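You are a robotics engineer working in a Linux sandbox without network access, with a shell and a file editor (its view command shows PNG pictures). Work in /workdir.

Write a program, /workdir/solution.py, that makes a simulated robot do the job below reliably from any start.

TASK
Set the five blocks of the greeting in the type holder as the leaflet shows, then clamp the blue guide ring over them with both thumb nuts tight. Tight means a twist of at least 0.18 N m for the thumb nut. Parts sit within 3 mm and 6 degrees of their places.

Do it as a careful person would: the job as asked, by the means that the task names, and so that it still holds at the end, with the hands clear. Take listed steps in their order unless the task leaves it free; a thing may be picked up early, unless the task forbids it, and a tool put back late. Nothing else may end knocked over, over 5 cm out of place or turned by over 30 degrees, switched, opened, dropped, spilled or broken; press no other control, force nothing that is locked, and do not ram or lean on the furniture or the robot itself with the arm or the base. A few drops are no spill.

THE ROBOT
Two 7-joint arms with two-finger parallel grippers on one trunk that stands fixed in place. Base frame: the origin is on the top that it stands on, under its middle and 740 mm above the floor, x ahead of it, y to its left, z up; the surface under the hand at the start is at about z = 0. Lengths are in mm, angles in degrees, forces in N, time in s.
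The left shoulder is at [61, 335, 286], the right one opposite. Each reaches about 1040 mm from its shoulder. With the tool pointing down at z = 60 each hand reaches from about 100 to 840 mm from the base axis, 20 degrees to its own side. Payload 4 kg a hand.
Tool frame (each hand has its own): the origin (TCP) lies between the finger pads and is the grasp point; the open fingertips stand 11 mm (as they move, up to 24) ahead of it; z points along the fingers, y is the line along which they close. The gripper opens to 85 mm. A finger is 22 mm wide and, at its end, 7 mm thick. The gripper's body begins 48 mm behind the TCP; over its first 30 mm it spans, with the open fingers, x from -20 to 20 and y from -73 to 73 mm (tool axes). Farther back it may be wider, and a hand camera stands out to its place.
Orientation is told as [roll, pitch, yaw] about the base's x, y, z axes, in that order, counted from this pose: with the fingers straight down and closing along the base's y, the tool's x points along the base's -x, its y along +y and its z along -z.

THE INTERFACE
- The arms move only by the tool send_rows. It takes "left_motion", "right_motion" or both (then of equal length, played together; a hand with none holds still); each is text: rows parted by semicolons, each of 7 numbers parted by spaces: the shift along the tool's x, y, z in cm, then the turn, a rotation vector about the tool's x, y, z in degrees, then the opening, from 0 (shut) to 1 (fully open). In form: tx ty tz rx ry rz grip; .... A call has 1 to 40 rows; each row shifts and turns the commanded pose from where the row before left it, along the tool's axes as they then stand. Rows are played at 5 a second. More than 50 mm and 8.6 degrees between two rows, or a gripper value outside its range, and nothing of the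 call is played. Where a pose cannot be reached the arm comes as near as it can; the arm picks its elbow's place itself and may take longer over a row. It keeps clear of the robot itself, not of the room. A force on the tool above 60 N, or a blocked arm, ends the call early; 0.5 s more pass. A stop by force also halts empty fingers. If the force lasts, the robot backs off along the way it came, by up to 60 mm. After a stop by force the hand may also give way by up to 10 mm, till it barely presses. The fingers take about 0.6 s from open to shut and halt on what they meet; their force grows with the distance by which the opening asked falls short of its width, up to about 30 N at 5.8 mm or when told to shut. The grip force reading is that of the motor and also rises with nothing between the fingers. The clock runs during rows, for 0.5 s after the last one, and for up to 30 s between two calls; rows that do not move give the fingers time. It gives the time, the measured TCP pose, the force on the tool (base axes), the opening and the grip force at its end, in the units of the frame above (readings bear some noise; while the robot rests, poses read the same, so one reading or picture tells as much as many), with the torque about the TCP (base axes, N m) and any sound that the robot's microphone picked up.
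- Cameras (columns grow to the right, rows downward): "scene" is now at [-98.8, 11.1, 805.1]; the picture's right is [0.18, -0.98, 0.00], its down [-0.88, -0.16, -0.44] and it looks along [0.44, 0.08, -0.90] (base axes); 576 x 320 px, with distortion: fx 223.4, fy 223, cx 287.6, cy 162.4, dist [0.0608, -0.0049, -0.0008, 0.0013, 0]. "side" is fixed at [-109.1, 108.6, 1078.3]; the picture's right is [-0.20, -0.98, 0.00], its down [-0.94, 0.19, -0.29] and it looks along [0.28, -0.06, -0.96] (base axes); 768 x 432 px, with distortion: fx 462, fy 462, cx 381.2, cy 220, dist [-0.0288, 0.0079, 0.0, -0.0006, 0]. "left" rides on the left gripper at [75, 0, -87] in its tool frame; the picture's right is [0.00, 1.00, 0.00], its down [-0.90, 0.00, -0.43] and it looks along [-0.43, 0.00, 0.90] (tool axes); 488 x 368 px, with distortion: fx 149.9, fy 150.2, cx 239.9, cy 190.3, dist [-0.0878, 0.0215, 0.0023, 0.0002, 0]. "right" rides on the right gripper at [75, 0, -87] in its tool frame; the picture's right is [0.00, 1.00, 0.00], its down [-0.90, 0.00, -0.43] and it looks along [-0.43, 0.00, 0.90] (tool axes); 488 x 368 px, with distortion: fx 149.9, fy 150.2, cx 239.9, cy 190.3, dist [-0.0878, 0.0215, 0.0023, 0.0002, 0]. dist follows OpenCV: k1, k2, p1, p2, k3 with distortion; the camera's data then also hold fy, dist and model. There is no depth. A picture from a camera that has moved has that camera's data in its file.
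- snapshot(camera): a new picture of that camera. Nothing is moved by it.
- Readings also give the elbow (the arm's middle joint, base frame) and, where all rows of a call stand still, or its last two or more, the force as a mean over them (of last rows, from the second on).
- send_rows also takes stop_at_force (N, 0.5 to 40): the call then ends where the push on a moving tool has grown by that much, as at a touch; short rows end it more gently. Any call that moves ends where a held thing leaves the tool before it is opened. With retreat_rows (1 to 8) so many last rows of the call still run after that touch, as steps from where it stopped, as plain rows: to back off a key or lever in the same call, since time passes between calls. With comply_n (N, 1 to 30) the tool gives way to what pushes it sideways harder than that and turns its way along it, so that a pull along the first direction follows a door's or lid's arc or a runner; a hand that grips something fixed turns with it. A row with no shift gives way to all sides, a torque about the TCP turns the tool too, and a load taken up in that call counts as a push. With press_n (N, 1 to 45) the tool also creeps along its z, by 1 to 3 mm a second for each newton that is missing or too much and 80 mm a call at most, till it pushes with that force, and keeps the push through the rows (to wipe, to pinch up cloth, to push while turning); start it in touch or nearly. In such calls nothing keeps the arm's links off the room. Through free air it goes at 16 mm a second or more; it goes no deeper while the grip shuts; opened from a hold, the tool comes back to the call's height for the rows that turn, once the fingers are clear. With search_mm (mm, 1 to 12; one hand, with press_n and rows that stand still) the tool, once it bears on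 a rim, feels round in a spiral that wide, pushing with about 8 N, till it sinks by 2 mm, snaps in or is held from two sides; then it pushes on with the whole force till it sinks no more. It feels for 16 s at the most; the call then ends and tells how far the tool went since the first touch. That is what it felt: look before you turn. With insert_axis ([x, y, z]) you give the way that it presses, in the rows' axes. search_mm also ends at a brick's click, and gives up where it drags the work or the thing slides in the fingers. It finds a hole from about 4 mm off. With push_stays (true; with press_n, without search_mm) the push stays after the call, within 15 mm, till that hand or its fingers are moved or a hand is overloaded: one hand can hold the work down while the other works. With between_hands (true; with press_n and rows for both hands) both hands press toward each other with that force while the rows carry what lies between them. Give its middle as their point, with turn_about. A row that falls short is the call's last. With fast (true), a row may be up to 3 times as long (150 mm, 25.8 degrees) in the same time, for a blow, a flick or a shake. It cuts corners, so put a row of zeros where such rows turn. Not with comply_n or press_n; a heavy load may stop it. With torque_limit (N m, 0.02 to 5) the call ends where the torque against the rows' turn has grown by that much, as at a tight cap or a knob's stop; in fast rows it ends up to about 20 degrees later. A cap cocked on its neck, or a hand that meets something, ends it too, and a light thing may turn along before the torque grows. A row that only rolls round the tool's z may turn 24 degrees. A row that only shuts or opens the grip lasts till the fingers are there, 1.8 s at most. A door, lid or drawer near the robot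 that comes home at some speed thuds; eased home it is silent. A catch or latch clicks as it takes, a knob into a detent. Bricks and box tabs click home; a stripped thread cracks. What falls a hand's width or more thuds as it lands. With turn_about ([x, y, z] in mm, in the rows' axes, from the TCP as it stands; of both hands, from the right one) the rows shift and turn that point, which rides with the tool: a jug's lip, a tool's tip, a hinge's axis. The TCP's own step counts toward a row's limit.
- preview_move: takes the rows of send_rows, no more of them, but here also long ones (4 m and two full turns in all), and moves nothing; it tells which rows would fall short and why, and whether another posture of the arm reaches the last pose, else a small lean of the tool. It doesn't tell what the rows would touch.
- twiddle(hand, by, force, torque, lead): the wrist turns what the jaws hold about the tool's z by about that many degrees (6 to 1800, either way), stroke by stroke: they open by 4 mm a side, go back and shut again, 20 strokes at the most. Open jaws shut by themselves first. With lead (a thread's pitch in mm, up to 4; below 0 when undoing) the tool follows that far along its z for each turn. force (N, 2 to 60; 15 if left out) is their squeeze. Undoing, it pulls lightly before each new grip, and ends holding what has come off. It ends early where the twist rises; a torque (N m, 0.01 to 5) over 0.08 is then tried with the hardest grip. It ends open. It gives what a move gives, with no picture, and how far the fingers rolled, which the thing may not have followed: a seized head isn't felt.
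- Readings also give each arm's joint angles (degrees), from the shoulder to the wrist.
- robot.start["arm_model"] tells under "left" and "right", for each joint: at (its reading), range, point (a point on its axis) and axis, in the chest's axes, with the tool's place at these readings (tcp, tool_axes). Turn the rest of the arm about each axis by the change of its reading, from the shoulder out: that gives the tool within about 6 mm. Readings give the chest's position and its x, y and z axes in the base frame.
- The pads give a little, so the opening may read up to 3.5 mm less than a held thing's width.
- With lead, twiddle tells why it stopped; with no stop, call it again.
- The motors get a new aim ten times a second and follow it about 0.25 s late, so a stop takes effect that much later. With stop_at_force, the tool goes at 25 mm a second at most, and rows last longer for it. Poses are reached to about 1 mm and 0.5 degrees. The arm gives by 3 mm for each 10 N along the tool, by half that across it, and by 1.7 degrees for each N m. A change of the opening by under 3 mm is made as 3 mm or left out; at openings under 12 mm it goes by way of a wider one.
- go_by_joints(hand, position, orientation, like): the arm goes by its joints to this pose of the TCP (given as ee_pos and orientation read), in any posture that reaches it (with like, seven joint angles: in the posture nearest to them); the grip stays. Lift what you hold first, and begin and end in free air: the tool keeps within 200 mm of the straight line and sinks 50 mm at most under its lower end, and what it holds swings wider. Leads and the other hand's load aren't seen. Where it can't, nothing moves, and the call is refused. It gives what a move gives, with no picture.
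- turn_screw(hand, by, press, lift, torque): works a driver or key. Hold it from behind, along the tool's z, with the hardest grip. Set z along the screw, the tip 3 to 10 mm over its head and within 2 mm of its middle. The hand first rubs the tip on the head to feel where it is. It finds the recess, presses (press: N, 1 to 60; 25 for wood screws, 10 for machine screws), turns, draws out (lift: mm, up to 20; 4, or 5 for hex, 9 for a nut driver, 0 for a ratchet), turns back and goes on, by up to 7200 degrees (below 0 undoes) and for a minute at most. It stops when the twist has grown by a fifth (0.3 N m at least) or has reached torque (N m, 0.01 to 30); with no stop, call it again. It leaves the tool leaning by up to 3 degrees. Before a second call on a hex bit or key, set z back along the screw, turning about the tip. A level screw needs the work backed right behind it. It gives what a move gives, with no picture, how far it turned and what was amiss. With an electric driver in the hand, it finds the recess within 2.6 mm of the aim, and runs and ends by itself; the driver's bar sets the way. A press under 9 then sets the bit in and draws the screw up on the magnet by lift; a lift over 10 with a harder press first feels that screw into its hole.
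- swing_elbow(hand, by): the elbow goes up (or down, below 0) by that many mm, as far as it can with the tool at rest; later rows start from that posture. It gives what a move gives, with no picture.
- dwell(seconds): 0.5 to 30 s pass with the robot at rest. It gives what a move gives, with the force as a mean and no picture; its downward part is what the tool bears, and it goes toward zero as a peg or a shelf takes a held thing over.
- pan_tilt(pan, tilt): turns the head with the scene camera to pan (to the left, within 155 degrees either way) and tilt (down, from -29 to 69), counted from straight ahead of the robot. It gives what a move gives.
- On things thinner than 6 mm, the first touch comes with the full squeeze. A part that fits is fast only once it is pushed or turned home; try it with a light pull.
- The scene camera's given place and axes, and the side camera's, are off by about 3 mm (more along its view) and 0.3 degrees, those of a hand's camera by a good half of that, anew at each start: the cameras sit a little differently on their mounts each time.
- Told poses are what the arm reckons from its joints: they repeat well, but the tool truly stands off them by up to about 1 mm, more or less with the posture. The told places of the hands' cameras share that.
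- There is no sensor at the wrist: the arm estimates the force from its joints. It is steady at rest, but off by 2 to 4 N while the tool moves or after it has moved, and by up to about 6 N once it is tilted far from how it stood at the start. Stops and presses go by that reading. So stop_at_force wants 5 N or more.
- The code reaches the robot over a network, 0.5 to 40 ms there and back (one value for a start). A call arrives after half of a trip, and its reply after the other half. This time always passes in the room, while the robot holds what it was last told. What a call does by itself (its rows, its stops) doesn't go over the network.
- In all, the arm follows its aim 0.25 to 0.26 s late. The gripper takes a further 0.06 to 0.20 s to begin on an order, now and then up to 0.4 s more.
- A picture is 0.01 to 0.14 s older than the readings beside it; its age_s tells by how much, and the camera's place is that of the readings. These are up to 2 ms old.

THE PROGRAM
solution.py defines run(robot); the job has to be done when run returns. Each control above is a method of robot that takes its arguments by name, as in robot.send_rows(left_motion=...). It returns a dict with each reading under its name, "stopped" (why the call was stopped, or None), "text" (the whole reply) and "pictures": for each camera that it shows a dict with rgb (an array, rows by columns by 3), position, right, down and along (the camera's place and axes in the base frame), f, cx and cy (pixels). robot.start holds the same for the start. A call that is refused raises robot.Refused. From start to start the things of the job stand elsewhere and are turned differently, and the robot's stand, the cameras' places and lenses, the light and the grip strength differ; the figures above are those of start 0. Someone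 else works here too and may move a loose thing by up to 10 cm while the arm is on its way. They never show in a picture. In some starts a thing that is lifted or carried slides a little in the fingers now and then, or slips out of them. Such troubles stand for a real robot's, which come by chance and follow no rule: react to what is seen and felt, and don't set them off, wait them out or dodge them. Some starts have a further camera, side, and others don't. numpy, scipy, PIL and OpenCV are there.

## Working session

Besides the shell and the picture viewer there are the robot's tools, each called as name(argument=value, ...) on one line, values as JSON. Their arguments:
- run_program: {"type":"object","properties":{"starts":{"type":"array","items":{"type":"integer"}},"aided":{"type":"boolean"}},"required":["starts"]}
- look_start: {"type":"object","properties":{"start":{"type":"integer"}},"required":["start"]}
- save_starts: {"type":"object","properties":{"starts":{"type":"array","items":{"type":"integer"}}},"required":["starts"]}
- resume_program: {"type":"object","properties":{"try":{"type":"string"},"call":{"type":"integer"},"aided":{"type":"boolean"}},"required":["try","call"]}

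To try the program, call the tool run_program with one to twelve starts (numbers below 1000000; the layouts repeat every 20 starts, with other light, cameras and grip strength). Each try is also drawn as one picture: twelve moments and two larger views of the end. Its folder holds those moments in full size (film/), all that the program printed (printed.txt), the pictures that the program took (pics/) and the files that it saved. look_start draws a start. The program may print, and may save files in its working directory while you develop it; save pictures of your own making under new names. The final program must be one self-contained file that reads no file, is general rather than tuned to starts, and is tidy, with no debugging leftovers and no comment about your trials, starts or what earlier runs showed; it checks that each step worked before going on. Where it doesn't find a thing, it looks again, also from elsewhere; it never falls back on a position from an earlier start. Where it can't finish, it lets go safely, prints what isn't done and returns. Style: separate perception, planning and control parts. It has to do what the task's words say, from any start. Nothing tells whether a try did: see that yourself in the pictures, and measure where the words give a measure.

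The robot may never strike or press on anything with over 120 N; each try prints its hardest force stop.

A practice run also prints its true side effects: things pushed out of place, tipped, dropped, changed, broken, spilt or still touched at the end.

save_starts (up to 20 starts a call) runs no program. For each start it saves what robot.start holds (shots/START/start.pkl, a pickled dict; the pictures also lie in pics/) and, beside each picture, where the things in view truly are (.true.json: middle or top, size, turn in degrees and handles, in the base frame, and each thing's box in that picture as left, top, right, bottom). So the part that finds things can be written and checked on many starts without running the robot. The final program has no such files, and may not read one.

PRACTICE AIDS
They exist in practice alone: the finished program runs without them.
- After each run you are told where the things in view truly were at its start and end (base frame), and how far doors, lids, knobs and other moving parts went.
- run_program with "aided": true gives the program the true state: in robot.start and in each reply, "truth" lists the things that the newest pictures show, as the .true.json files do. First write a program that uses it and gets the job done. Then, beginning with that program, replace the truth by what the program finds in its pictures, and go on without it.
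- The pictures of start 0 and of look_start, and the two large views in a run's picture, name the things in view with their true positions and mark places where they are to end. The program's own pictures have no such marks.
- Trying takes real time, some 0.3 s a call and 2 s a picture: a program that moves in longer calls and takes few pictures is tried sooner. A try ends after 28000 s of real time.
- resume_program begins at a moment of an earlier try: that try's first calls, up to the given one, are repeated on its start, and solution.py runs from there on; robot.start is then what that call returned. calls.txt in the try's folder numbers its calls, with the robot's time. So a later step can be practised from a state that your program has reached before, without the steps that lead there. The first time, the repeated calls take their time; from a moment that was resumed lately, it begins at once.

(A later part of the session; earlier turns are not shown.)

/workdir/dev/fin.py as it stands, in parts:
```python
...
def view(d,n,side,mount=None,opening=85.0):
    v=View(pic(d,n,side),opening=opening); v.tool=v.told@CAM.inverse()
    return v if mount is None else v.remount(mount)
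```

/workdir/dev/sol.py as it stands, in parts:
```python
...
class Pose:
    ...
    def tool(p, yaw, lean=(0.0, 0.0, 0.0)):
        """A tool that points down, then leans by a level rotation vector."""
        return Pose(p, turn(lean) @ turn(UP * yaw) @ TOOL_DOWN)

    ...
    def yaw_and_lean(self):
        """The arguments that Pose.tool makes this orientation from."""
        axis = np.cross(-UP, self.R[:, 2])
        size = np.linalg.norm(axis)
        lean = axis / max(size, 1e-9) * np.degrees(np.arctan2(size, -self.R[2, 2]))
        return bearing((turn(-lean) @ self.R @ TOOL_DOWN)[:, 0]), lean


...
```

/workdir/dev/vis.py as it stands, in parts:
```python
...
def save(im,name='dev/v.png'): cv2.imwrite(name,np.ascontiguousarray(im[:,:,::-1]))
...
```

```bash
cd /workdir && cat src/n_cell.py src/m_arm.py
```

```text
# ======================================================================================
# Control: both arms and the cameras
# ======================================================================================

def hover(arm, tool, opening):
    """The pose above this one at which the hand and its load pass over everything."""
    return raised(tool, opening, SAFE_HEIGHT, arm.load_points, UP if arm.load else way_out(tool))


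class Cell:
    """Lets one arm work while the other is out of the way, and keeps the picture of the world fresh."""

    def __init__(self, robot):
        self.robot = robot
        self.arms = {side: Arm(robot, side) for side in ARM_AXIS}
        self.fixed_cameras = [name for name in robot.start["pictures"] if name not in ARM_AXIS]
        self.head = robot.start["head pan, tilt"]
        self.world = None
        self.last_side = None

    def fixed_views(self):
        return [View(self.robot.snapshot(camera=name)["pictures"][name]) for name in self.fixed_cameras]

    def head_views(self):
        """Pictures of the scene camera with the head turned to both sides."""
        for pan in (self.head[0] + 30, self.head[0] - 30):
            self.robot.pan_tilt(pan=float(pan), tilt=60.0)
            yield View(self.robot.snapshot(camera="scene")["pictures"]["scene"])
        self.robot.pan_tilt(pan=float(self.head[0]), tilt=float(min(self.head[1], 68.9)))

    def find_room(self):
        views = [View(picture) for picture in self.robot.start["pictures"].values()]
        leaflet = find_leaflet(views) or find_leaflet(views + list(self.head_views()))
        if leaflet is None:
            raise GiveUp("the leaflet is not to be seen")
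        self.world = World(leaflet)
        for view in views:
            self.world.observe_table(view)

    def obstacles(self, arm):
        return solids(self.world) + self.arms[other(arm.side)].solids()

    def travel(self, arm, goals):
        """Go to the first of the poses that there is a way to. The other arm moves aside if it hangs over it."""
        idle = self.arms[other(arm.side)]
        for goal in itertools.islice(goals, 6):
            claimed = arm_solids(arm.side, goal, Posture(arm.side, [goal]).elbows[0])
            if clearances(idle.side, [idle.aim], FULL_OPENING, claimed).min() < ARM_GAP:
                self.park(idle, claimed)
            if arm.travel(goal, self.obstacles(arm)):
                return True
        return False

    def park(self, arm, claimed=()):
        """Bring an arm up and out of the way; also out of the room that the other arm has claimed."""
        if claimed or not arm.parked:
            if arm.is_turned_over:
                self.turn_back(arm)
            poses = parking_poses(arm.side, arm.aim, arm.wrist, self.world, self.obstacles(arm), claimed)
            if any(arm.travel(pose, self.obstacles(arm)) for pose in itertools.islice(poses, 6)):
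                arm.parked = True
                if arm.is_turned_over:
                    arm.straighten()

    def turn_back(self, arm):
        """With its shoulder turned over an arm does not get far. It rises near by, and takes its usual posture there."""
        azimuth = polar(arm.side, arm.aim)[1]
        for aside in (0.0, 20.0, -20.0, 40.0, -40.0):
            if arm.travel(high_pose(arm.side, azimuth + aside, np.clip(arm.wrist, -120.0, 120.0)), self.obstacles(arm)) and arm.straighten():
                return

    def park_both(self):
        for side in sorted(ARM_AXIS, key=lambda side: side != self.last_side):
            self.park(self.arms[side])

    def use(self, side):
        self.park(self.arms[other(side)])
        if self.arms[side].is_turned_over and not self.arms[side].load:
            self.park(self.arms[side])
        self.last_side = side
        return self.arms[side]

    def look(self, arm):
        view = arm.snapshot()
        log_view(view)  #dbg
        if arm.load:
            view.hide([(view.tool @ arm.load.hold)(points) for points in hulls(arm.load.kind)])
        self.world.observe(view, arm.load and arm.load.kind)
        return view

    def overview(self, wide=False):
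        self.park_both()
        for view in self.fixed_views() + (list(self.head_views()) if wide else []):
            self.world.observe(view)

    def inspect(self, point, side=None, wrist=None, aside=30.0):
        """Take a close picture of a point. Gives the view, or None."""
        def unhandiness(name):
            distance = apart(point, ARM_AXIS[name])
            return not 170 < distance < 760, self.arms[name].mount is None, name != self.last_side, abs(distance - HANDY_RADIUS)

        for name in [side] if side else sorted(ARM_AXIS, key=unhandiness):
            arm = self.arms[name]
            poses = list(itertools.islice(viewpoints(name, arm.aim, arm.wrist, point, self.world, wrist, aside), 0, 40, 7))
            if not poses:
                continue
            if arm.load:
                poses = [hover(arm, pose, arm.opening) for pose in poses]
            elif arm.asked_opening < FULL_OPENING:
                arm.grip(FULL_OPENING)
            if self.travel(self.use(name), poses):
                return self.look(arm)
        return None

    def views_round(self, point, side=None, wrist=None):
        """Close pictures of a point: a steep one, and then one from each of three sides."""
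        steep = self.inspect(point, side, wrist)
        if steep:
            yield steep
            arm = self.arms[self.last_side]
            wrists = (110, 0, -110) if arm.wrist > 0 else (-110, 0, 110)
            yield from filter(None, (self.inspect(point, arm.side, turned, 85.0) for turned in wrists))

    def examine(self, point, views):
        views = list(views)
        if len(views) > 1:
            self.world.sort_out(views, point)

    def follow_hints(self, visits):
        """Look closely at the things that have only been seen from afar, the likeliest first. Yields after each."""
        world = self.world

        def hints():
            return [t for t in world.things if t.view is None and t.kind != "rest" and not t.placed and world.on_table(t.pose.p, -20.0)]

        def dullness(hint):
            here = self.arms[self.last_side].pose.p if self.last_side else world.leaflet.p
            interest = min(hint.sureness, 1.5) + 2.5 * hint.astray + {"holder": 5.0, "ring": 1.5}.get(hint.kind, 0.0)
            return hint.visits + apart(hint.pose.p, here) / 500 + apart(hint.pose.p, world.leaflet.p) // 600 - interest

        for _ in range(30):
            hint = min((t for t in hints() if t.visits < visits), key=dullness, default=None)
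            if hint is None:
                return
            note("hint", hint.kind, hint.pose.p.round(), hint.visits, round(hint.sureness, 2), hint.astray)  #dbg
            point = hint.pose.p
            views = self.views_round(point, wrist=(None, 100, -100, 0)[hint.visits % 4])
            hint.visits += 1
            steep = next(views, None)
            if steep and world.holder and world.holder.view is steep and self.arms[self.last_side].mount is None:
                self.calibrate(self.arms[self.last_side])
            if steep and hint in hints() and hint.kind != "holder" and (world.fallen or hint.visits > 2):
                self.examine(point, [steep, *views])
            yield

    def ways_to_look(self):
        """Looks from ever more places. Yields after each."""
        yield from self.follow_hints(1 if self.world.fallen else 2)
        self.overview()
        yield from self.follow_hints(3)
        if self.world.holder:
            self.examine(self.world.holder.pose.p, self.views_round(self.world.holder.pose.p))
            yield
        self.world.forget(self.world.fallen)
        self.overview(wide=True)
        yield from self.follow_hints(4)
        for depth, sign in ((90, 1), (260, -1), (430, 1)):
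            for along in np.linspace(-380, 380, 5) * sign:
                point = self.world.leaflet((along, -depth, 0))
                if self.world.on_table(point, 0.0) and self.inspect(point):
                    yield
                    yield from self.follow_hints(3)

    def search(self):
        """Look till the holder and all the parts are accounted for. A stray is cleared first, as it may hide the rest."""
        world = self.world

        def suffices():
            return not world.missing or world.strays and "holder" not in world.missing

        if not suffices() and not any(suffices() for _ in self.ways_to_look()):
            raise GiveUp(f"not found: {', '.join(world.missing)}")
        if not world.missing:
            world.forget([t for t in world.things if t.kind in PARTS and not t.placed and t.view is None])

    def calibrate(self, arm):
        """Learn how the camera sits on the hand from three views of the holder."""
        wrists = (100, 0, -100) if arm.wrist > 0 else (-100, 0, 100)
        views = list(filter(None, (self.inspect(self.world.holder.pose.p, arm.side, wrist) for wrist in wrists)))
        if len(views) > 1:
            mount, fit = fit_mount(views, holder_shape, level_at(self.world.holder.pose, 0.0))
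            note("mount", mount, ps(fit.pose), round(fit.share, 2), fit.count)  #dbg
            if fit.share > 0.65 and np.abs(mount[:3]).max() < 7:
                arm.mount = mount
                self.world.move_holder(fit.pose, views[-1])
                return
        raise Setback("the holder could not be measured")


# ======================================================================================
# Control: one arm
# ======================================================================================

TOUCH_FORCE = 5.0
MAX_ROWS = 40
JOINT_SIGNS = {"right": np.ones(7), "left": np.array([-1.0, 1.0, -1.0, 1.0, -1.0, 1.0, -1.0])}


class Setback(Exception):
    """A step has not worked; it can be begun again."""


class GiveUp(Exception):
    """The job cannot be finished."""


@dataclass
class Load:
    kind: str
    grasp: Grasp
    hold: Pose              # the thing in the tool's frame
    astray: bool


class Arm:
    """Moves one hand, and keeps track of the pose that it is told (aim) and the one that it has (pose).
    The camera's told place has the TCP a little off its reading (bias); sideways, the camera's is what counts."""

    def __init__(self, robot, side):
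        self.robot, self.side = robot, side
        self.bias = np.zeros(3)
        self.read(robot.start)
        camera = View(robot.start["pictures"][side]).told
        self.bias = camera.p - self.pose(CAMERA_AT)
        self.camera_to_tool = camera.inverse() @ self.pose.shifted(self.bias)
        self.read(robot.start)
        self.aim = self.pose
        self.asked_opening = FULL_OPENING
        self.mount = None
        self.load = None
        self.parked = False

    def read(self, reply):
        def reading(name):
            return np.array(reply[f"{self.side}_{name}"], float)

        turned = Rotation.from_euler("xyz", reading("orientation"), degrees=True).as_matrix()
        self.pose = Pose(reading("ee_pos") + self.bias * SIDEWAYS, turned @ TOOL_DOWN)
        self.opening = float(reading("grip_width"))
        self.elbow, self.joints = reading("elbow"), reading("joint angles") * JOINT_SIGNS[self.side]
        self.stopped = reply["stopped"] or ""
        self.reply = reply  #dbg

    @property
    def wrist(self):
        """The wrist's turn, counted on from the real angle of the last joint."""
        turned = self.joints[6] + self.joints[4] * np.cos(np.radians(self.joints[5]))
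        return turned + wrap(polar(self.side, self.aim)[3] - turned)

    @property
    def is_turned_over(self):
        """Whether the shoulder is in a posture from which the elbow cannot come straight up."""
        return self.joints[1] < 0 or abs(self.joints[2]) > 110

    @property
    def load_points(self):
        return self.load.hold(outline_points(self.load.kind)) if self.load else None

    def solids(self):
        return arm_solids(self.side, self.pose, self.elbow)

    def snapshot(self):
        view = View(self.robot.snapshot(camera=self.side)["pictures"][self.side], opening=self.opening)
        view.tool = (view.told @ self.camera_to_tool).shifted(-UP * self.bias[2])
        self.bias = self.bias + 0.2 * np.clip(view.tool.p - self.pose.p, -0.5, 0.5)
        note("bias", self.bias, view.tool.p - self.pose.p)  #dbg
        return view if self.mount is None else view.remount(self.mount)

    def motion(self, poses):
        steps = (a.inverse() @ b for a, b in zip([self.aim, *poses], poses))
        rows = (" ".join(f"{v:.4f}" for v in (*step.p / 10, *turn_vector(step.R), self.asked_opening / FULL_OPENING)) for step in steps)
        return {self.side + "_motion": ";".join(rows)}

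    def can_follow(self, poses):
        stride = -(-len(poses) // MAX_ROWS)
        try:
            text = self.robot.preview_move(**self.motion(poses[::-stride][::-1]))["text"]
        except self.robot.Refused:
            return False
        if "fall short" in text: note("preview", text[:300])  #dbg
        return "fall short" not in text

    def follow(self, poses, **options):
        """Go through the poses, one row each. Tells whether the last was reached without a touch."""
        self.parked = False
        for first in range(0, len(poses), MAX_ROWS):
            part, begin = poses[first:first + MAX_ROWS], self.aim
            self.read(self.robot.send_rows(**self.motion(part), **options))
            self.aim = part[-1]
            if self.stopped:
                self.take_stop(begin)
                return False
            miss = self.aim.step_to(self.pose)
            if np.linalg.norm(miss[:3]) > 12 or np.linalg.norm(miss[3:]) > 5:
                self.aim = self.pose
                raise Setback("the arm fell short")
        return True

    def take_stop(self, begin):
        """Find the aim after a stop. Anything but a touch that was asked for is a setback."""
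        way = self.aim.p - begin.p
        if "row's line" in self.stopped and np.linalg.norm(way) > 0.01:
            self.aim = self.aim.shifted(way * (way @ (self.pose.p - self.aim.p)) / (way @ way))
            return
        self.aim = self.pose
        raise Setback(self.stopped)

    def steps(self, start, goal, step, angle=6.0):
        way = start.step_to(goal)
        count = max(1, int(np.ceil(max(np.linalg.norm(way[:3]) / step, np.linalg.norm(way[3:]) / angle))))
        return [start.nudged(way * (i + 1) / count) for i in range(count)]

    def through(self, *goals, step=12.0, angle=6.0):
        """Straight from goal to goal."""
        poses = [pose for a, b in zip([self.aim, *goals], goals) for pose in self.steps(a, b, step, angle)]
        self.follow(poses + poses[-1:])

    def lower(self, by, slow=8.0, force=TOUCH_FORCE, step=1.5, way=UP):
        """Straight down, the last part slowly, till something is felt. Tells whether it was.
        The force reading is coarse, so only a stop that comes again at the same height counts."""
        goal, last = self.aim.shifted(-way * by), np.inf
        while self.aim.p[2] > goal.p[2] + 0.3:
            brake = goal.shifted(way * min(slow, self.aim.p[2] - goal.p[2]))
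            poses = self.steps(self.aim, brake, 5.0) + self.steps(brake, goal, step)
            if self.follow(poses, stop_at_force=force):
                return False
            if last - self.pose.p[2] < 0.8:
                return True
            last = self.pose.p[2]
        return True

    def settle(self, goal, tolerance=0.4, tries=3):
        """Come down onto a pose from just above it, and again till the reading agrees with it."""
        self.through(goal.shifted(UP * 4), goal)
        for _ in range(tries - 1):
            miss = self.pose.step_to(goal)
            if np.hypot(*miss[:2]) < tolerance and abs(miss[5]) < 0.7 * tolerance:
                break
            aim = self.aim.nudged(0.7 * miss)
            self.through(aim.shifted(UP * 4), aim)
        note("settle", self.pose.step_to(goal).round(2))  #dbg

    def grip(self, opening):
        self.asked_opening = float(np.clip(opening, 0, FULL_OPENING))
        self.follow([self.aim] * 2)

    def travel(self, goal, obstacles):
        """Go to a pose on a way that is clear of the obstacles. Tells whether there was one."""
        for _ in range(2):
            self.trust_reading()
            ways = routes(self.side, self.aim, self.wrist, goal, self.opening, obstacles, self.load_points)
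            poses = next(filter(self.can_follow, itertools.islice(ways, 5)), None)
            if poses is None:
                note("no way to", ps(goal))  #dbg
                return False
            self.follow(poses + poses[-1:])
            if np.linalg.norm(self.pose.p - goal.p) < 2.5:
                break
        self.raise_elbow()
        return True

    def trust_reading(self):
        """In free air the hand is where it is told to be; what stops have left uncertain ends here."""
        miss = self.aim.step_to(self.pose)
        if np.linalg.norm(miss[:3]) > 1.6 or np.linalg.norm(miss[3:]) > 0.8:
            self.aim = self.pose

    def wind(self, point, wrist):
        """Bring the upright hand to a point near by, and turn it till the wrist stands so."""
        self.through(*(upright(self.side, point, turned) for turned in np.linspace(self.wrist, wrist, 4)[1:]), angle=8.0)

    def twiddle(self, by, torque):
        """Turn what is between the fingers along its thread. Gives the twist that stopped that, or zero."""
        self.read(self.robot.twiddle(hand=self.side, by=by, lead=THREAD_PITCH * float(np.sign(by)), torque=torque))
        self.aim, self.asked_opening = self.pose, self.opening
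        note("twiddle", self.pose.p, self.opening, self.reply["t"], [line for line in self.reply["text"].split("\n") if "rolled" in line or "strokes" in line], self.joints.round())  #dbg
        slipped = re.search(r"about ([\d.]+) N m", self.stopped)
        return torque if "torque asked for" in self.stopped else float(slipped[1]) if slipped else 0.0

    def straighten(self):
        """High above the table: go by the joints into the posture with the elbow up. Tells whether that has worked."""
        arm = Posture(self.side, [self.aim])
        joints = np.r_[bearing(arm.outward[0]), arm.slant, 0.0, self.joints[3], np.ravel(arm.wrist_angles)] * JOINT_SIGNS[self.side]
        orientation = Rotation.from_matrix(self.aim.R @ TOOL_DOWN).as_euler("xyz", degrees=True)
        position = self.aim.p - self.bias * SIDEWAYS
        try:
            self.read(self.robot.go_by_joints(hand=self.side, position=position.tolist(), orientation=orientation.tolist(), like=joints.tolist()))
        except self.robot.Refused:
            note("straightening refused", joints.round(), self.joints)  #dbg
            return False
        note("straightened", joints.round(), self.joints, self.reply["t"])  #dbg
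        self.trust_reading()
        return not self.is_turned_over

    def raise_elbow(self):
        highest = Posture(self.side, [self.pose]).elbows[0]
        if np.linalg.norm(highest - self.elbow) > 110 and highest[2] - self.elbow[2] > 12:
            self.read(self.robot.swing_elbow(hand=self.side, by=float(min(highest[2] - self.elbow[2], 400.0))))
            note("elbow", highest.round(), self.elbow, self.joints)  #dbg
            self.trust_reading()
```

```bash
cd /workdir && cat src/f_plan.py
```

```text
# ======================================================================================
# Planning: where a hand can be
# ======================================================================================

UPPER_ARM, FOREARM = 420.8, 314.3
WRIST_LIMIT = 152.0         # of the wrist's turn; beyond it the arm has to swing its elbow out
LEAST_SLANT = 9.0           # of the upper arm; where it stands upright, the shoulder may turn over
HANDY_RADIUS = 460.0        # from an arm's foot, where it has the most freedom
TURNING_RADIUS = 490.0      # from there on the hand can lean far to both sides
SAFE_HEIGHT = 54.0          # everything on the table is lower than this
ARM_GAP = 45.0              # between a parked hand and the arm that works


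def room_solids(leaflet):
    """The leaflet, the wall behind it, the room that chairs may take up at the table, and the parts of the robot that stand still."""
    half, top = LEAFLET_WIDTH / 2 + 8, LEAFLET_HEIGHT * np.array([0, LEAFLET_LEAN, 1])
    slope = Pose(top / 2, turn((-np.degrees(np.arctan(LEAFLET_LEAN)), 0, 0)))
    return ROBOT_SOLIDS + [
        Solid(leaflet @ slope @ Pose((0, 35, 0)), (half, 35, np.linalg.norm(top) / 2), margin=7.0),
        Solid(leaflet @ Pose((0, (top[1] + LEAFLET_DEPTH) / 2, top[2] / 2)), (half, (LEAFLET_DEPTH - top[1]) / 2, top[2] / 2), margin=10.0),
        Solid(leaflet @ Pose((0, LEAFLET_DEPTH + 1000, 0)), (3000, 1000, 3000), margin=15.0),
        Solid(leaflet @ Pose((0, -TABLE_FRONT - 1010, 0)), (3000, 1000, 300))]


def solids(world, but=(), margin=2.5):
    return [TABLE] + room_solids(world.leaflet) + [s for t in world.things if t not in but for s in thing_solids(t, margin)]


@lru_cache(maxsize=None)
def hand_balls(opening):
    """Balls (x, y, z, radius) in the tool's frame that fill the hand."""
    half, tip = opening / 2, finger_reach(opening)
    finger = [(x, half + 3.5, tip - back, 3.5) for x in (-7.5, 0, 7.5) for back in (3.5, 11, 19, 27, 35)]
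    finger += [(x, half + out, tip - back, 3.5) for x in (-7, 0, 7) for out, back in ((9, 9), (9, 16), (10.5, 23), (13, 30))]
    for x in (-7, 7):
        finger += [(x, half + 18, tip - 48, 12), (x, 35 + 0.3 * opening, -52, 13), (x, 45 + 0.18 * opening, -72 - 0.15 * opening, 14)]
    finger += [(0, 15, -68, 22), (60, 25, -152, 30)]
    body = [(0, 0, z, 44) for z in (-110, -150, -190, -230, -270, -310)] + [(82, 0, -100, 21), (52, 0, -113, 14)]
    return np.array(finger + [(x, -y, z, r) for x, y, z, r in finger] + body, float)


def outline_points(kind):
    """Points on the outside of a thing, in its own frame."""
    if kind == "ring":
        rim = [RING_OUTER * heading(a) for a in range(0, 360, 20)]
        tabs = [(s * x, y, 0) for s in (1, -1) for x in (52, 63, TAB_END) for y in (-TAB_WIDTH / 2, 0, TAB_WIDTH / 2)]
        return np.array(rim + tabs) - UP * RING_THICK
    if kind == "holder":
        return Edges.rectangle(*PLATE, 7.0, BRIGHT, 0.0, 8.0).points
    return np.vstack([corners(kind) * [x, 1, 1] for x in (1.0, 0.5, 0.0)])


class Posture:
    """How an arm stands with its elbow up, for each of some tool poses."""

    def __init__(self, side, poses):
        self.axes = np.array([pose.R for pose in poses])
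        self.wrists = np.array([pose.p for pose in poses]) - WRIST_TO_TCP * self.axes[..., 2]
        shoulder = np.r_[ARM_AXIS[side], SHOULDER_Z]
        way = self.wrists - shoulder
        self.stretch, self.radius = np.linalg.norm(way, axis=1), np.hypot(way[:, 0], way[:, 1]) + 1e-9
        self.outward = way * SIDEWAYS / self.radius[:, None]
        spread = np.arccos(np.clip((UPPER_ARM ** 2 + self.stretch ** 2 - FOREARM ** 2) / (2 * UPPER_ARM * self.stretch), -1, 1))
        slant = np.arctan2(self.radius, way[:, 2]) - spread
        self.elbows = shoulder + UPPER_ARM * (self.outward * np.sin(slant)[:, None] + np.outer(np.cos(slant), UP))
        self.slant = np.degrees(slant)

    @cached_property
    def wrist_angles(self):
        """The last three joints, as the right arm counts them: the forearm's roll, the wrist's bend and the wrist's turn."""
        def angle(a, b, axis):
            return np.degrees(np.arctan2((np.cross(a, b) * axis).sum(1), (a * b).sum(1)))

        forearm, along = (self.wrists - self.elbows) / FOREARM, self.axes[..., 2]
        hinge = np.cross(forearm, along)
        bend = np.degrees(np.arccos(np.clip((forearm * along).sum(1), -1, 1)))
        return angle(np.cross(UP, self.outward), hinge, -forearm), bend, angle(hinge, -self.axes[..., 1], -along)

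    def is_possible(self, spare=0.0, least_slant=LEAST_SLANT):
        roll, bend, _ = self.wrist_angles
        return bool(np.all((self.stretch > 246 + spare) & (self.stretch < 724 - spare) & (self.radius > 150) & (self.slant > least_slant)
                           & (bend > 8) & (bend < 112) & (np.abs(roll) < 110)))


def arm_solids(side, tool, elbow):
    wrist = tool((0, 0, -WRIST_TO_TCP))
    return [Solid.rod((*ARM_AXIS[side], SHOULDER_Z), elbow, 60), Solid.rod(elbow, wrist, 55), Solid.rod(wrist, tool((0, 0, 25)), 85)]


def clearances(side, poses, opening, obstacles, load=None):
    """For each pose and solid, the room between the solid and the hand, the forearm and the points of a load."""
    balls = hand_balls(round(opening))
    if load is not None:
        balls = np.vstack([balls, np.c_[load, np.ones(len(load))]])
    arm = Posture(side, poses)
    points = np.concatenate([[pose(balls[:, :3]) for pose in poses], np.stack([arm.elbows, (arm.elbows + arm.wrists) / 2], 1)], 1)
    radii = np.r_[balls[:, 3], 58.0, 45.0]
    return np.array([(solid.distance(points) - radii).min(1) for solid in obstacles]).T


def polar(side, pose):
    """A tool pose as the wrist's radius and azimuth about the arm's foot, the tool's height, the wrist's turn and the lean.
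    The turn is about the last joint's angle: zero with the camera on the side away from the foot."""
    yaw, lean = pose.yaw_and_lean()
    way = (pose.p - WRIST_TO_TCP * pose.R[:, 2])[:2] - ARM_AXIS[side]
    return np.array([np.hypot(*way), bearing(way), pose.p[2], wrap(yaw + 180.0 - bearing(way)), lean[0], lean[1]])


def from_polar(side, radius, azimuth, z, wrist, *lean):
    pose = Pose.tool((*ARM_AXIS[side], z), wrist + azimuth - 180.0, (*lean, 0.0))
    return pose.shifted(radius * heading(azimuth) + WRIST_TO_TCP * pose.R[:, 2] * SIDEWAYS)


def upright(side, point, wrist):
    """The tool pointing straight down at a point, with the wrist turned so."""
    return Pose.tool(point, wrist + bearing(point[:2] - ARM_AXIS[side]) - 180.0)


def strain(side, pose):
    """How awkward a pose is for the arm; infinite if it is out of reach."""
    arm = Posture(side, [pose])
    wrist, stretch = abs(arm.wrist_angles[2][0]), arm.stretch[0]
    if wrist > WRIST_LIMIT or not arm.is_possible(4.0) or abs(polar(side, pose)[3] - arm.wrist_angles[2][0]) > 90:
        return np.inf
    return (wrist / WRIST_LIMIT) ** 4 + 0.2 * wrist / WRIST_LIMIT + max(0.0, 280 - stretch, stretch - 680) / 60


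def way_out(tool):
    """The steepest way up on which the fingers keep their distance from a thing between them, for 1 mm of height."""
    way = UP - tool.R[2, 1] * tool.R[:, 1]
    return way / way[2]


def can_lower(side, pose, opening, obstacles, height=45.0):
    """Whether the hand can come straight down into this pose."""
    poses = [pose.shifted(way_out(pose) * height * share) for share in (0.0, 0.2, 0.5, 1.0)]
    return all(Posture(side, part).is_possible() and clearances(side, part, opening, obstacles).min() > 0 for part in (poses[:1], poses[1:]))


def lowest_point(pose, opening, load=None):
    balls = hand_balls(round(opening))
    lowest = (pose(balls[:, :3])[:, 2] - balls[:, 3]).min()
    return lowest if load is None else min(lowest, pose(load)[:, 2].min())


def raised(pose, opening, height, load=None, way=UP):
    """The pose, moved up or down till the lowest point of the hand and its load is at this height."""
    return pose.shifted(way * (height - lowest_point(pose, opening, load)))


# ======================================================================================
# Planning: ways from pose to pose
# ======================================================================================

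def leg_size(a, b):
    """The number of rows that a leg between two polar places takes at full speed."""
    d = b - a
    tilt = np.hypot(d[4], d[5])
    length = np.linalg.norm([d[0], d[2], np.radians(d[1]) * max(a[0], b[0])]) + np.radians(tilt) * WRIST_TO_TCP
    return max(length / 44.0, (abs(d[1] + d[3]) + tilt) / 8.0, abs(d[1]) / 6.0, abs(d[3]) / 9.0)


def eased(size):
    """Shares of a leg, one for each row, that begin and end slowly."""
    count = int(np.ceil(size)) + 3
    speeds = np.minimum(np.minimum(np.arange(1, count + 1), np.arange(count, 0, -1)) / 3.0, 1.0)
    return np.cumsum(speeds) / speeds.sum()


def routes(side, start, wrist, goal, opening, obstacles, load=None):
    """Lists of poses that lead from start to goal clear of the obstacles, the shortest first."""
    a, b = polar(side, start), polar(side, goal)
    a[3] = wrist
    at_ends = clearances(side, [start, goal], opening, obstacles, load)
    if at_ends[1].min() < -2.0:
        return
    needed = np.minimum(at_ends.min(0) - 1.0, 7.0)
    least_slant = min(LEAST_SLANT, *Posture(side, [start, goal]).slant) - 1.0
    tried = []
    for lift in (0.0, 25.0, 60.0, 130.0, 250.0):
        level = min(a[2], b[2]) + lift
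        first, last = (np.r_[end[:2], max(end[2], level), end[3:]] for end in (a, b))
        tried.append((lift, [a, first, last, b]))
        for radius in (a[0], b[0], 290.0, 380.0, 480.0, 600.0):
            tried.append((lift, [a, first, np.r_[radius, first[1:]], np.r_[radius, last[1:]], last, b]))
            for shares in ((0, 0), (0.5, 0.5), (1, 1), (0, 1), (1, 0)):
                via = np.r_[radius, first[1:3] + (last - first)[1:3] * shares]
                tried.append((lift, [a, first, np.r_[via, a[3:]], np.r_[via, b[3:]], last, b]))
    legs = [(lift, [(p, q) for p, q in zip(stops, stops[1:]) if np.abs(q - p).max() > 0.01]) for lift, stops in tried]
    seen = set()
    for _, way in sorted(legs, key=lambda w: w[0] / 8 + sum(leg_size(*leg) + 2 for leg in w[1])):
        key = np.round(way).tobytes()
        if key in seen:
            continue
        seen.add(key)
        probes = [from_polar(side, *(p + s * (q - p))) for p, q in way for s in np.linspace(0, 1, int(3 * leg_size(p, q)) + 3)[1:]]
        if not probes:
            yield [goal]
        elif Posture(side, probes).is_possible(-6.0, least_slant) and np.all(clearances(side, probes, opening, obstacles, load) > needed):
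            yield [from_polar(side, *(p + s * (q - p))) for p, q in way for s in eased(leg_size(p, q) * (1.0 if load is None else 1.5))]


def high_pose(side, azimuth, wrist):
    return from_polar(side, 385.0, azimuth, 470.0, wrist, 0.0, 0.0)


def parking_poses(side, start, wrist, world, obstacles, claimed=()):
    """Poses high up, the farthest from the head's view of the work first; at last also such with little room.
    They keep away from the solids that the other arm has claimed."""
    sight = np.linspace(0.4, 1.0, 4)[:, None] * world.leaflet((0, -200, 0))

    def cost(azimuth):
        return 0.5 * abs(azimuth - polar(side, start)[1]) - min(620.0, *(apart(high_pose(side, azimuth, 0.0).p, point) for point in sight))

    for room, azimuth in itertools.product((45.0, 15.0), sorted(np.arange(-100.0, 101.0, 8.0), key=cost)):
        poses = (high_pose(side, azimuth, turned) for turned in sorted(np.arange(-120.0, 121.0, 30.0), key=lambda turned: abs(turned - wrist)))
        needed = [room] * len(obstacles) + [ARM_GAP + 5.0] * len(claimed)
        yield from itertools.islice((pose for pose in poses if np.all(clearances(side, [pose], FULL_OPENING, [*obstacles, *claimed]) > needed)), 1)


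def viewpoints(side, start, wrist, point, world, wanted=None, aside=30.0):
    """Poses from which the hand's camera has a close view of a point, the handiest first. `wanted` is the
    wrist's turn, and `aside` how far the camera is to stand off the plumb line through the point."""
    azimuth = bearing(point[:2] - ARM_AXIS[side])
    options = []
    for turned, off, lean, lift in itertools.product(np.arange(-135.0, 136.0, 22.5), (85.0, 65.0, 40.0, 5.0, -35.0), (0, 15, -15, 30, -30), (0, 40, 90)):
        pose = Pose.tool(point * SIDEWAYS, turned + azimuth - 180.0, lean * heading(azimuth + 90))
        pose = raised(pose @ Pose((off - CAMERA_AT[0], 0, -SAFE_HEIGHT)), FULL_OPENING, SAFE_HEIGHT + lift)
        slant = abs(off - aside) / 40 + abs(lean) / 12 + lift / 25
        fancy = abs(turned - wrist) / 120 if wanted is None else abs(turned - wanted) / 12
        options.append((slant + fancy + apart(pose.p, start.p) / 400 + (abs(turned) / WRIST_LIMIT) ** 4, pose))
    obstacles = solids(world)
    for _, pose in sorted(options, key=lambda o: o[0]):
        sight = np.linspace(pose(CAMERA_AT), point, 12)[:8]
        if strain(side, pose) < np.inf and clearances(side, [pose], FULL_OPENING, obstacles).min() > 6 \
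                and all(solid.distance(sight).min() > 35 for solid in ROBOT_SOLIDS):
            yield pose
```

```bash
cd /workdir && python - <<'E'
from PIL import Image
import glob
fs=sorted(glob.glob('runs/047_start69/film/*.png'))
ims=[Image.open(f) for f in fs]
print(ims[0].size)
w,h=ims[0].size
crop=[im.crop((int(w*0.6),int(h*0.4),w,h)) for im in ims]
cw,ch=crop[0].size
s=400/cw
crop=[c.resize((400,int(ch*s))) for c in crop]
W=Image.new('RGB',(1600,3*int(ch*s)))
for i,c in enumerate(crop): W.paste(c,(400*(i%4),int(ch*s)*(i//4)))
W.save('/tmp/a.png')
E
ls runs/047_start69/pics | grep -E "scene|side" | grep png | tr '\n' ' '; cat runs/047_start69/printed.txt; cat dev/fin.py
```

```text
(640, 400)
000_scene.png 000_side.png 006_scene.png 007_side.png 425_scene.png 426_side.png Trying again: the last block caught on its neighbours
Trying again: the grip on the have is not as wide as it should be
Trying again: the grip on the a is not as wide as it should be
Trying again: the last block caught on its neighbours
Done: the greeting is set, and the ring is clamped with both nuts tight.
# views from the pictures that a final build left
import sys,glob,json; sys.path.insert(0,'dev')
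from sol import *
import sol
from PIL import Image
def pic(d,n,side):
    j=json.load(open(f'{d}/pics/{n:03d}_{side}.json')); j['rgb']=np.array(Image.open(f'{d}/pics/{n:03d}_{side}.png').convert('RGB')); return j
CAM=Pose(CAMERA_AT,np.array([[0,1,0],[-0.9,0,-0.43],[-0.43,0,0.9]]).T/np.array([1,np.hypot(.9,.43),np.hypot(.9,.43)]))
def view(d,n,side,mount=None,opening=85.0):
    v=View(pic(d,n,side),opening=opening); v.tool=v.told@CAM.inverse()
    return v if mount is None else v.remount(mount)
```

View /tmp/a.png

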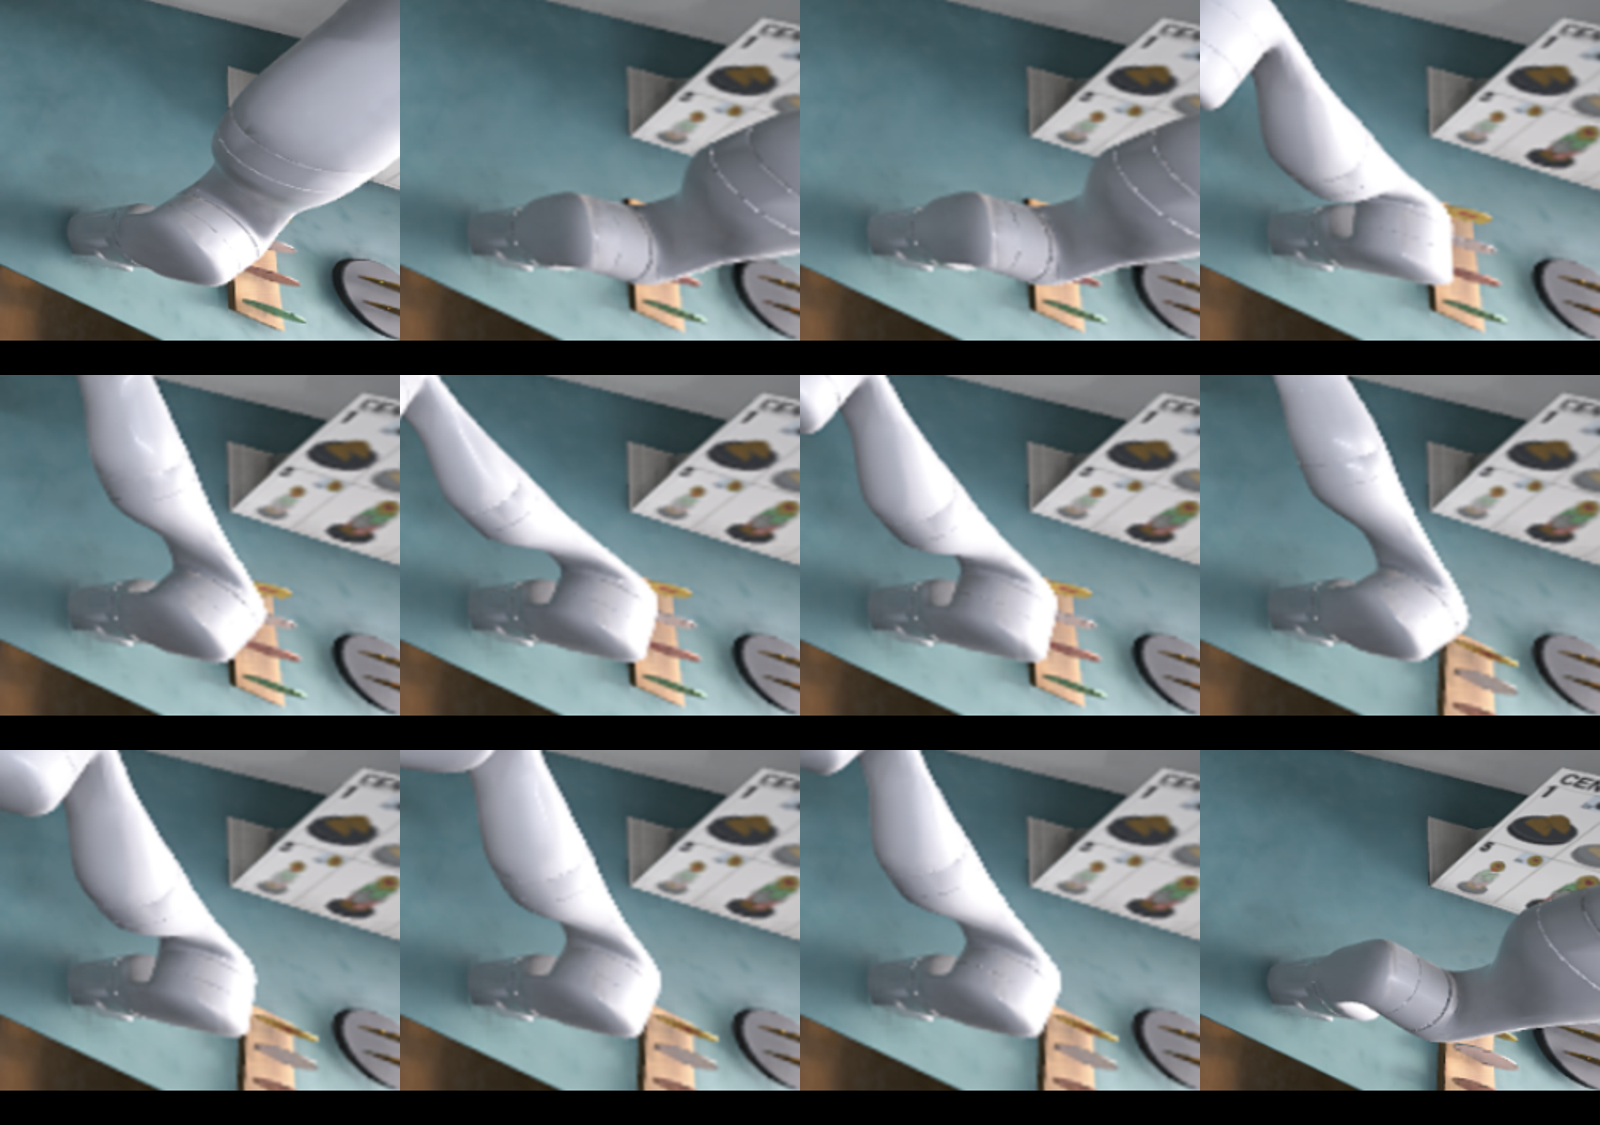

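```bash
cd /workdir && cat > dev/t60.py <<'E'
import sys; sys.path.insert(0,'dev')
from fin import *
d=sys.argv[1]; a,b=int(sys.argv[2]),int(sys.argv[3])
calls={int(l.split()[0]):l.strip() for l in open(d+'/calls.txt') if l.split() and l.split()[0].isdigit()}
for f in sorted(glob.glob(d+'/pics/*.json')):
    name=f.split('/')[-1][:-5]; n=int(name[:3]); side=name[4:]
    if a<=n<=b:
        if side in('left','right'):
            v=view(d,n,side); print(name,calls.get(n-1),v.tool.p.round(),np.round(v.tool.yaw_and_lean()[0]),np.round(v.tool.yaw_and_lean()[1]))
        else: print(name,calls.get(n-1))
E
python dev/t60.py runs/047_start69 280 450; echo; python dev/t60.py runs/047_start74 0 450
```

```text
282_right 281 425.4 s send_rows [246.  89.  66.] -114.0 [ 0. -0.  0.]
285_right 284 428.8 s preview_move [256. 199.  65.] -111.0 [ 0.  0. -0.]
288_right 287 430.7 s preview_move [277. 226.  65.] 137.0 [ 0. -0.  0.]
291_right 290 433.5 s preview_move [245. 259.  65.] 159.0 [ 0. -0.  0.]
294_right 293 437.9 s preview_move [285. 239.  65.] 137.0 [ 0. -0.  0.]
298_right 297 444.3 s send_rows [281. 257.  65.] -111.0 [-0. -0.  0.]
301_right 300 446.3 s send_rows [267. 247.  65.] 2.0 [ 0.  0. -0.]
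322_right 321 472.1 s send_rows [215. 252.  64.] -175.0 [-0.  0.  0.]
325_right 324 477.9 s send_rows [258. 247.  64.] 140.0 [ 0.  0. -0.]
329_right 328 482.9 s send_rows [253. 263.  65.] -108.0 [ 0. -0.  0.]
332_right 331 488.9 s send_rows [240. 253.  65.] 4.0 [ 0. -0.  0.]
335_right 334 493.4 s send_rows [304. 234.  64.] 2.0 [ 0.  0. -0.]
338_right 337 494.9 s snapshot [259. 232.  64.] 2.0 [ 0.  0. -0.]
342_right 341 497.3 s preview_move [259. 121.  70.] -120.0 [ 0. -0.  0.]
347_right 346 503.9 s snapshot [260. 121.  38.] -120.0 [ 0.  0. -0.]
352_right 351 510.7 s send_rows [270. 197.  90.] -89.0 [ 0.  0. -0.]
357_right 356 520.7 s send_rows [269. 239.  71.] -88.0 [-12.  -0.   0.]
367_right 366 542.2 s send_rows [260. 121.  91.] -120.0 [-0. -0.  0.]
376_right 375 558.9 s send_rows [245.  89.  65.] -114.0 [ 0.  0. -0.]
379_right 378 562.0 s snapshot [256. 200.  65.] -111.0 [ 0.  0. -0.]
382_right 381 564.7 s snapshot [276. 226.  66.] 137.0 [ 0. -0.  0.]
385_right 384 569.3 s snapshot [245. 259.  65.] 159.0 [ 0. -0.  0.]
388_right 387 576.6 s send_rows [285. 240.  65.] 137.0 [ 0.  0. -0.]
391_right 390 579.5 s send_rows [281. 257.  65.] -111.0 [-0. -0.  0.]
395_right 394 582.9 s snapshot [267. 247.  65.] 2.0 [ 0. -0.  0.]
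405_right 404 594.8 s preview_move [118. 219.  98.] -150.0 [ 0.  0. -0.]
414_right 413 610.9 s send_rows [ 92. 200.  65.] -141.0 [ 0.  0. -0.]
419_right 418 618.3 s send_rows [  96. -586.   64.] 48.0 [ 0.  0. -0.]
422_right 421 622.2 s send_rows [ 249. -554.   65.] 80.0 [-0. -0.  0.]
425_scene 424 625.3 s preview_move
426_side 425 626.8 s send_rows
429_right 428 628.8 s send_rows [446. 225.  65.] -172.0 [-0.  0.  0.]
432_right 431 630.2 s preview_move [237. 217.  65.] -155.0 [-0.  0.  0.]
435_right 434 635.9 s send_rows [276. 225.  66.] 137.0 [-0.  0.  0.]
439_right 438 640.7 s snapshot [120. 220.  78.] -150.0 [ 0. -0.  0.]
443_right 442 645.1 s snapshot [119. 220.  43.] -149.0 [-0.  0.  0.]
450_right 449 655.2 s send_rows [312. 247.  96.] 2.0 [-0.  0.  0.]

000_left None [376. -27. 281.] -0.0 [-0.  0.  0.]
000_right None [ 457. -564.  306.] 0.0 [-0.  0.  0.]
000_scene None
000_side None
006_scene 5 7.5 s snapshot
007_side 6 7.6 s snapshot
011_right 10 15.9 s preview_move [ 267. -500.   67.] 21.0 [-0. -0.  0.]
014_right 13 18.0 s preview_move [ 265. -486.   66.] 45.0 [-0.  0.  0.]
018_right 17 25.9 s send_rows [ 233. -503.   66.] 135.0 [-0.  0.  0.]
021_right 20 29.4 s send_rows [ 213. -536.   66.] -135.0 [ 0.  0. -0.]
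026_right 25 34.8 s snapshot [ 296. -334.   67.] -61.0 [ 0.  0. -0.]
030_right 29 41.7 s send_rows [ 275. -202.   67.] -22.0 [ 0.  0. -0.]
033_right 32 49.3 s preview_move [ 485. -364.   66.] -90.0 [ 0. -0.  0.]
041_right 40 61.5 s preview_move [ 145. -214.   80.] -135.0 [-17.  17.   0.]
052_right 51 80.6 s send_rows [ 368. -356.   88.] -150.0 [-12.  21.   0.]
062_right 61 93.4 s send_rows [ 326. -371.   66.] -164.0 [-0.  0.  0.]
066_right 65 97.5 s send_rows [ 359. -360.   78.] -150.0 [-0. -0.  0.]
071_right 70 105.1 s send_rows [ 359. -361.   36.] -150.0 [-0. -0.  0.]
076_right 75 110.0 s snapshot [ 193. -542.   90.] -131.0 [-0. -0.  0.]
080_right 79 113.9 s send_rows [ 219. -516.   69.] -131.0 [-0. -0.  0.]
091_right 90 129.4 s send_rows [ 214. -536.   66.] -136.0 [-0. -0.  0.]
094_right 93 132.4 s preview_move [ 243. -503.   65.] -113.0 [-0.  0.  0.]
100_right 99 143.8 s send_rows [ 208. -166.   79.] -78.0 [-12.  -2.   0.]
104_right 103 147.2 s snapshot [154. -93.  77.] -75.0 [-0. -0.  0.]
110_right 109 153.9 s snapshot [154. -93.  43.] -76.0 [-0. -0.  0.]
115_right 114 168.0 s preview_move [ 224. -506.   97.] -131.0 [-0. -0.  0.]
124_right 123 183.5 s send_rows [ 212. -521.   65.] -133.0 [ 0. -0.  0.]
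127_right 126 185.8 s snapshot [ 239. -486.   65.] -111.0 [-0. -0.  0.]
130_right 129 191.4 s swing_elbow [ 244. -503.   66.] 137.0 [-0. -0.  0.]
134_right 133 195.9 s snapshot [ 226. -500.   66.] 24.0 [-0. -0.  0.]
150_right 149 221.6 s snapshot [ 253. -547.   66.] 106.0 [-0.  0.  0.]
155_right 154 241.8 s send_rows [ 253. -583.   66.] 17.0 [-0.  0.  0.]
158_right 157 245.0 s preview_move [ 269. -588.   65.] 129.0 [-0.  0.  0.]
163_right 162 255.5 s send_rows [ 267. -571.   66.] -119.0 [-0. -0.  0.]
166_right 165 259.6 s send_rows [ 231. -537.   65.] -111.0 [-0.  0.  0.]
170_right 169 264.2 s snapshot [ 247. -495.   66.] -111.0 [-0.  0.  0.]
173_right 172 268.7 s snapshot [ 250. -511.   65.] 136.0 [-0.  0.  0.]
176_right 175 274.8 s swing_elbow [ 234. -508.   65.] 24.0 [ 0.  0. -0.]
188_right 187 303.1 s snapshot [ 435. -637.   89.] 150.0 [ 7. 13. -0.]
196_right 195 317.6 s snapshot [ 413. -617.   65.] 141.0 [-0. -0.  0.]
199_right 198 320.2 s snapshot [ 442. -630.   66.] -107.0 [-0.  0.  0.]
202_right 201 322.1 s snapshot [ 448. -646.   65.] 141.0 [-0. -0.  0.]
207_right 206 331.1 s send_rows [ 431. -645.   65.] 28.0 [-0. -0.  0.]
219_right 218 350.7 s snapshot [ 458. -630.   77.] 30.0 [-30.  52.   0.]
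228_right 227 363.1 s snapshot [ 470. -625.   66.] 28.0 [-0. -0.  0.]
231_right 230 365.2 s snapshot [ 295. -571.   65.] 16.0 [-0. -0.  0.]
234_right 233 369.7 s snapshot [ 253. -584.   65.] 16.0 [-0. -0.  0.]
238_right 237 375.6 s preview_move [ 269. -590.   66.] 129.0 [-0. -0.  0.]
242_right 241 379.2 s send_rows [ 267. -571.   65.] -119.0 [-0. -0.  0.]
245_scene 244 383.8 s send_rows
246_side 245 383.8 s snapshot
249_right 248 388.3 s snapshot [ 235. -602.   66.] -141.0 [-0.  0.  0.]
252_right 251 397.3 s snapshot [ 266. -572.   65.] -119.0 [-0. -0.  0.]
255_right 254 398.8 s snapshot [ 268. -589.   65.] 129.0 [-0. -0.  0.]
259_right 258 417.0 s preview_move [ 252. -583.   65.] 17.0 [-0.  0.  0.]
262_right 261 422.9 s preview_move [ 288. -559.   65.] 39.0 [-0.  0.  0.]
265_right 264 432.1 s send_rows [ 252. -584.   65.] 16.0 [-0.  0.  0.]
268_right 267 441.9 s send_rows [ 268. -589.   65.] 129.0 [-0.  0.  0.]
271_right 270 444.6 s send_rows [ 266. -572.   66.] -119.0 [ 0. -0.  0.]
274_right 273 447.5 s send_rows [ 224. -544.   65.] -113.0 [-0. -0.  0.]
278_right 277 450.0 s snapshot [ 242. -504.   66.] -113.0 [-0. -0.  0.]
281_right 280 452.3 s snapshot [ 245. -520.   65.] 134.0 [-0. -0.  0.]
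284_right 283 454.8 s snapshot [ 229. -516.   65.] 22.0 [-0.  0.  0.]
287_scene 286 457.6 s snapshot
288_side 287 457.9 s preview_move
290_scene 289 465.1 s preview_move
292_scene 291 469.0 s snapshot
297_left 296 481.6 s snapshot [32. 61. 67.] -136.0 [ 0. -0.  0.]
305_right 304 502.3 s swing_elbow [168. -25.  67.] 154.0 [ 0.  0. -0.]
308_right 307 505.0 s send_rows [ 326. -135.   66.] 120.0 [ 0.  0. -0.]
312_right 311 507.5 s snapshot [ 482. -257.   65.] 95.0 [ 0.  0. -0.]
315_right None [ 633. -382.   64.] 81.0 [-0.  0.  0.]
318_right None [ 531. -513.   64.] 65.0 [ 0.  0. -0.]
321_right None [ 383. -385.   66.] 74.0 [ 0.  0. -0.]
324_right None [ 236. -257.   78.] 102.0 [-3. 15.  0.]
330_left None [  72. -138.   66.] 116.0 [ 0.  0. -0.]
335_left None [  2. -90.  87.] -18.0 [29. -9.  0.]
338_left None [  -9. -189.   67.] 82.0 [-0. -0.  0.]
345_right None [ 191. -407.   88.] 32.0 [25. 16. -0.]
348_right None [ 286. -522.   66.] 43.0 [-0.  0.  0.]
351_right None [ 428. -646.   65.] 45.0 [-0.  0.  0.]
```

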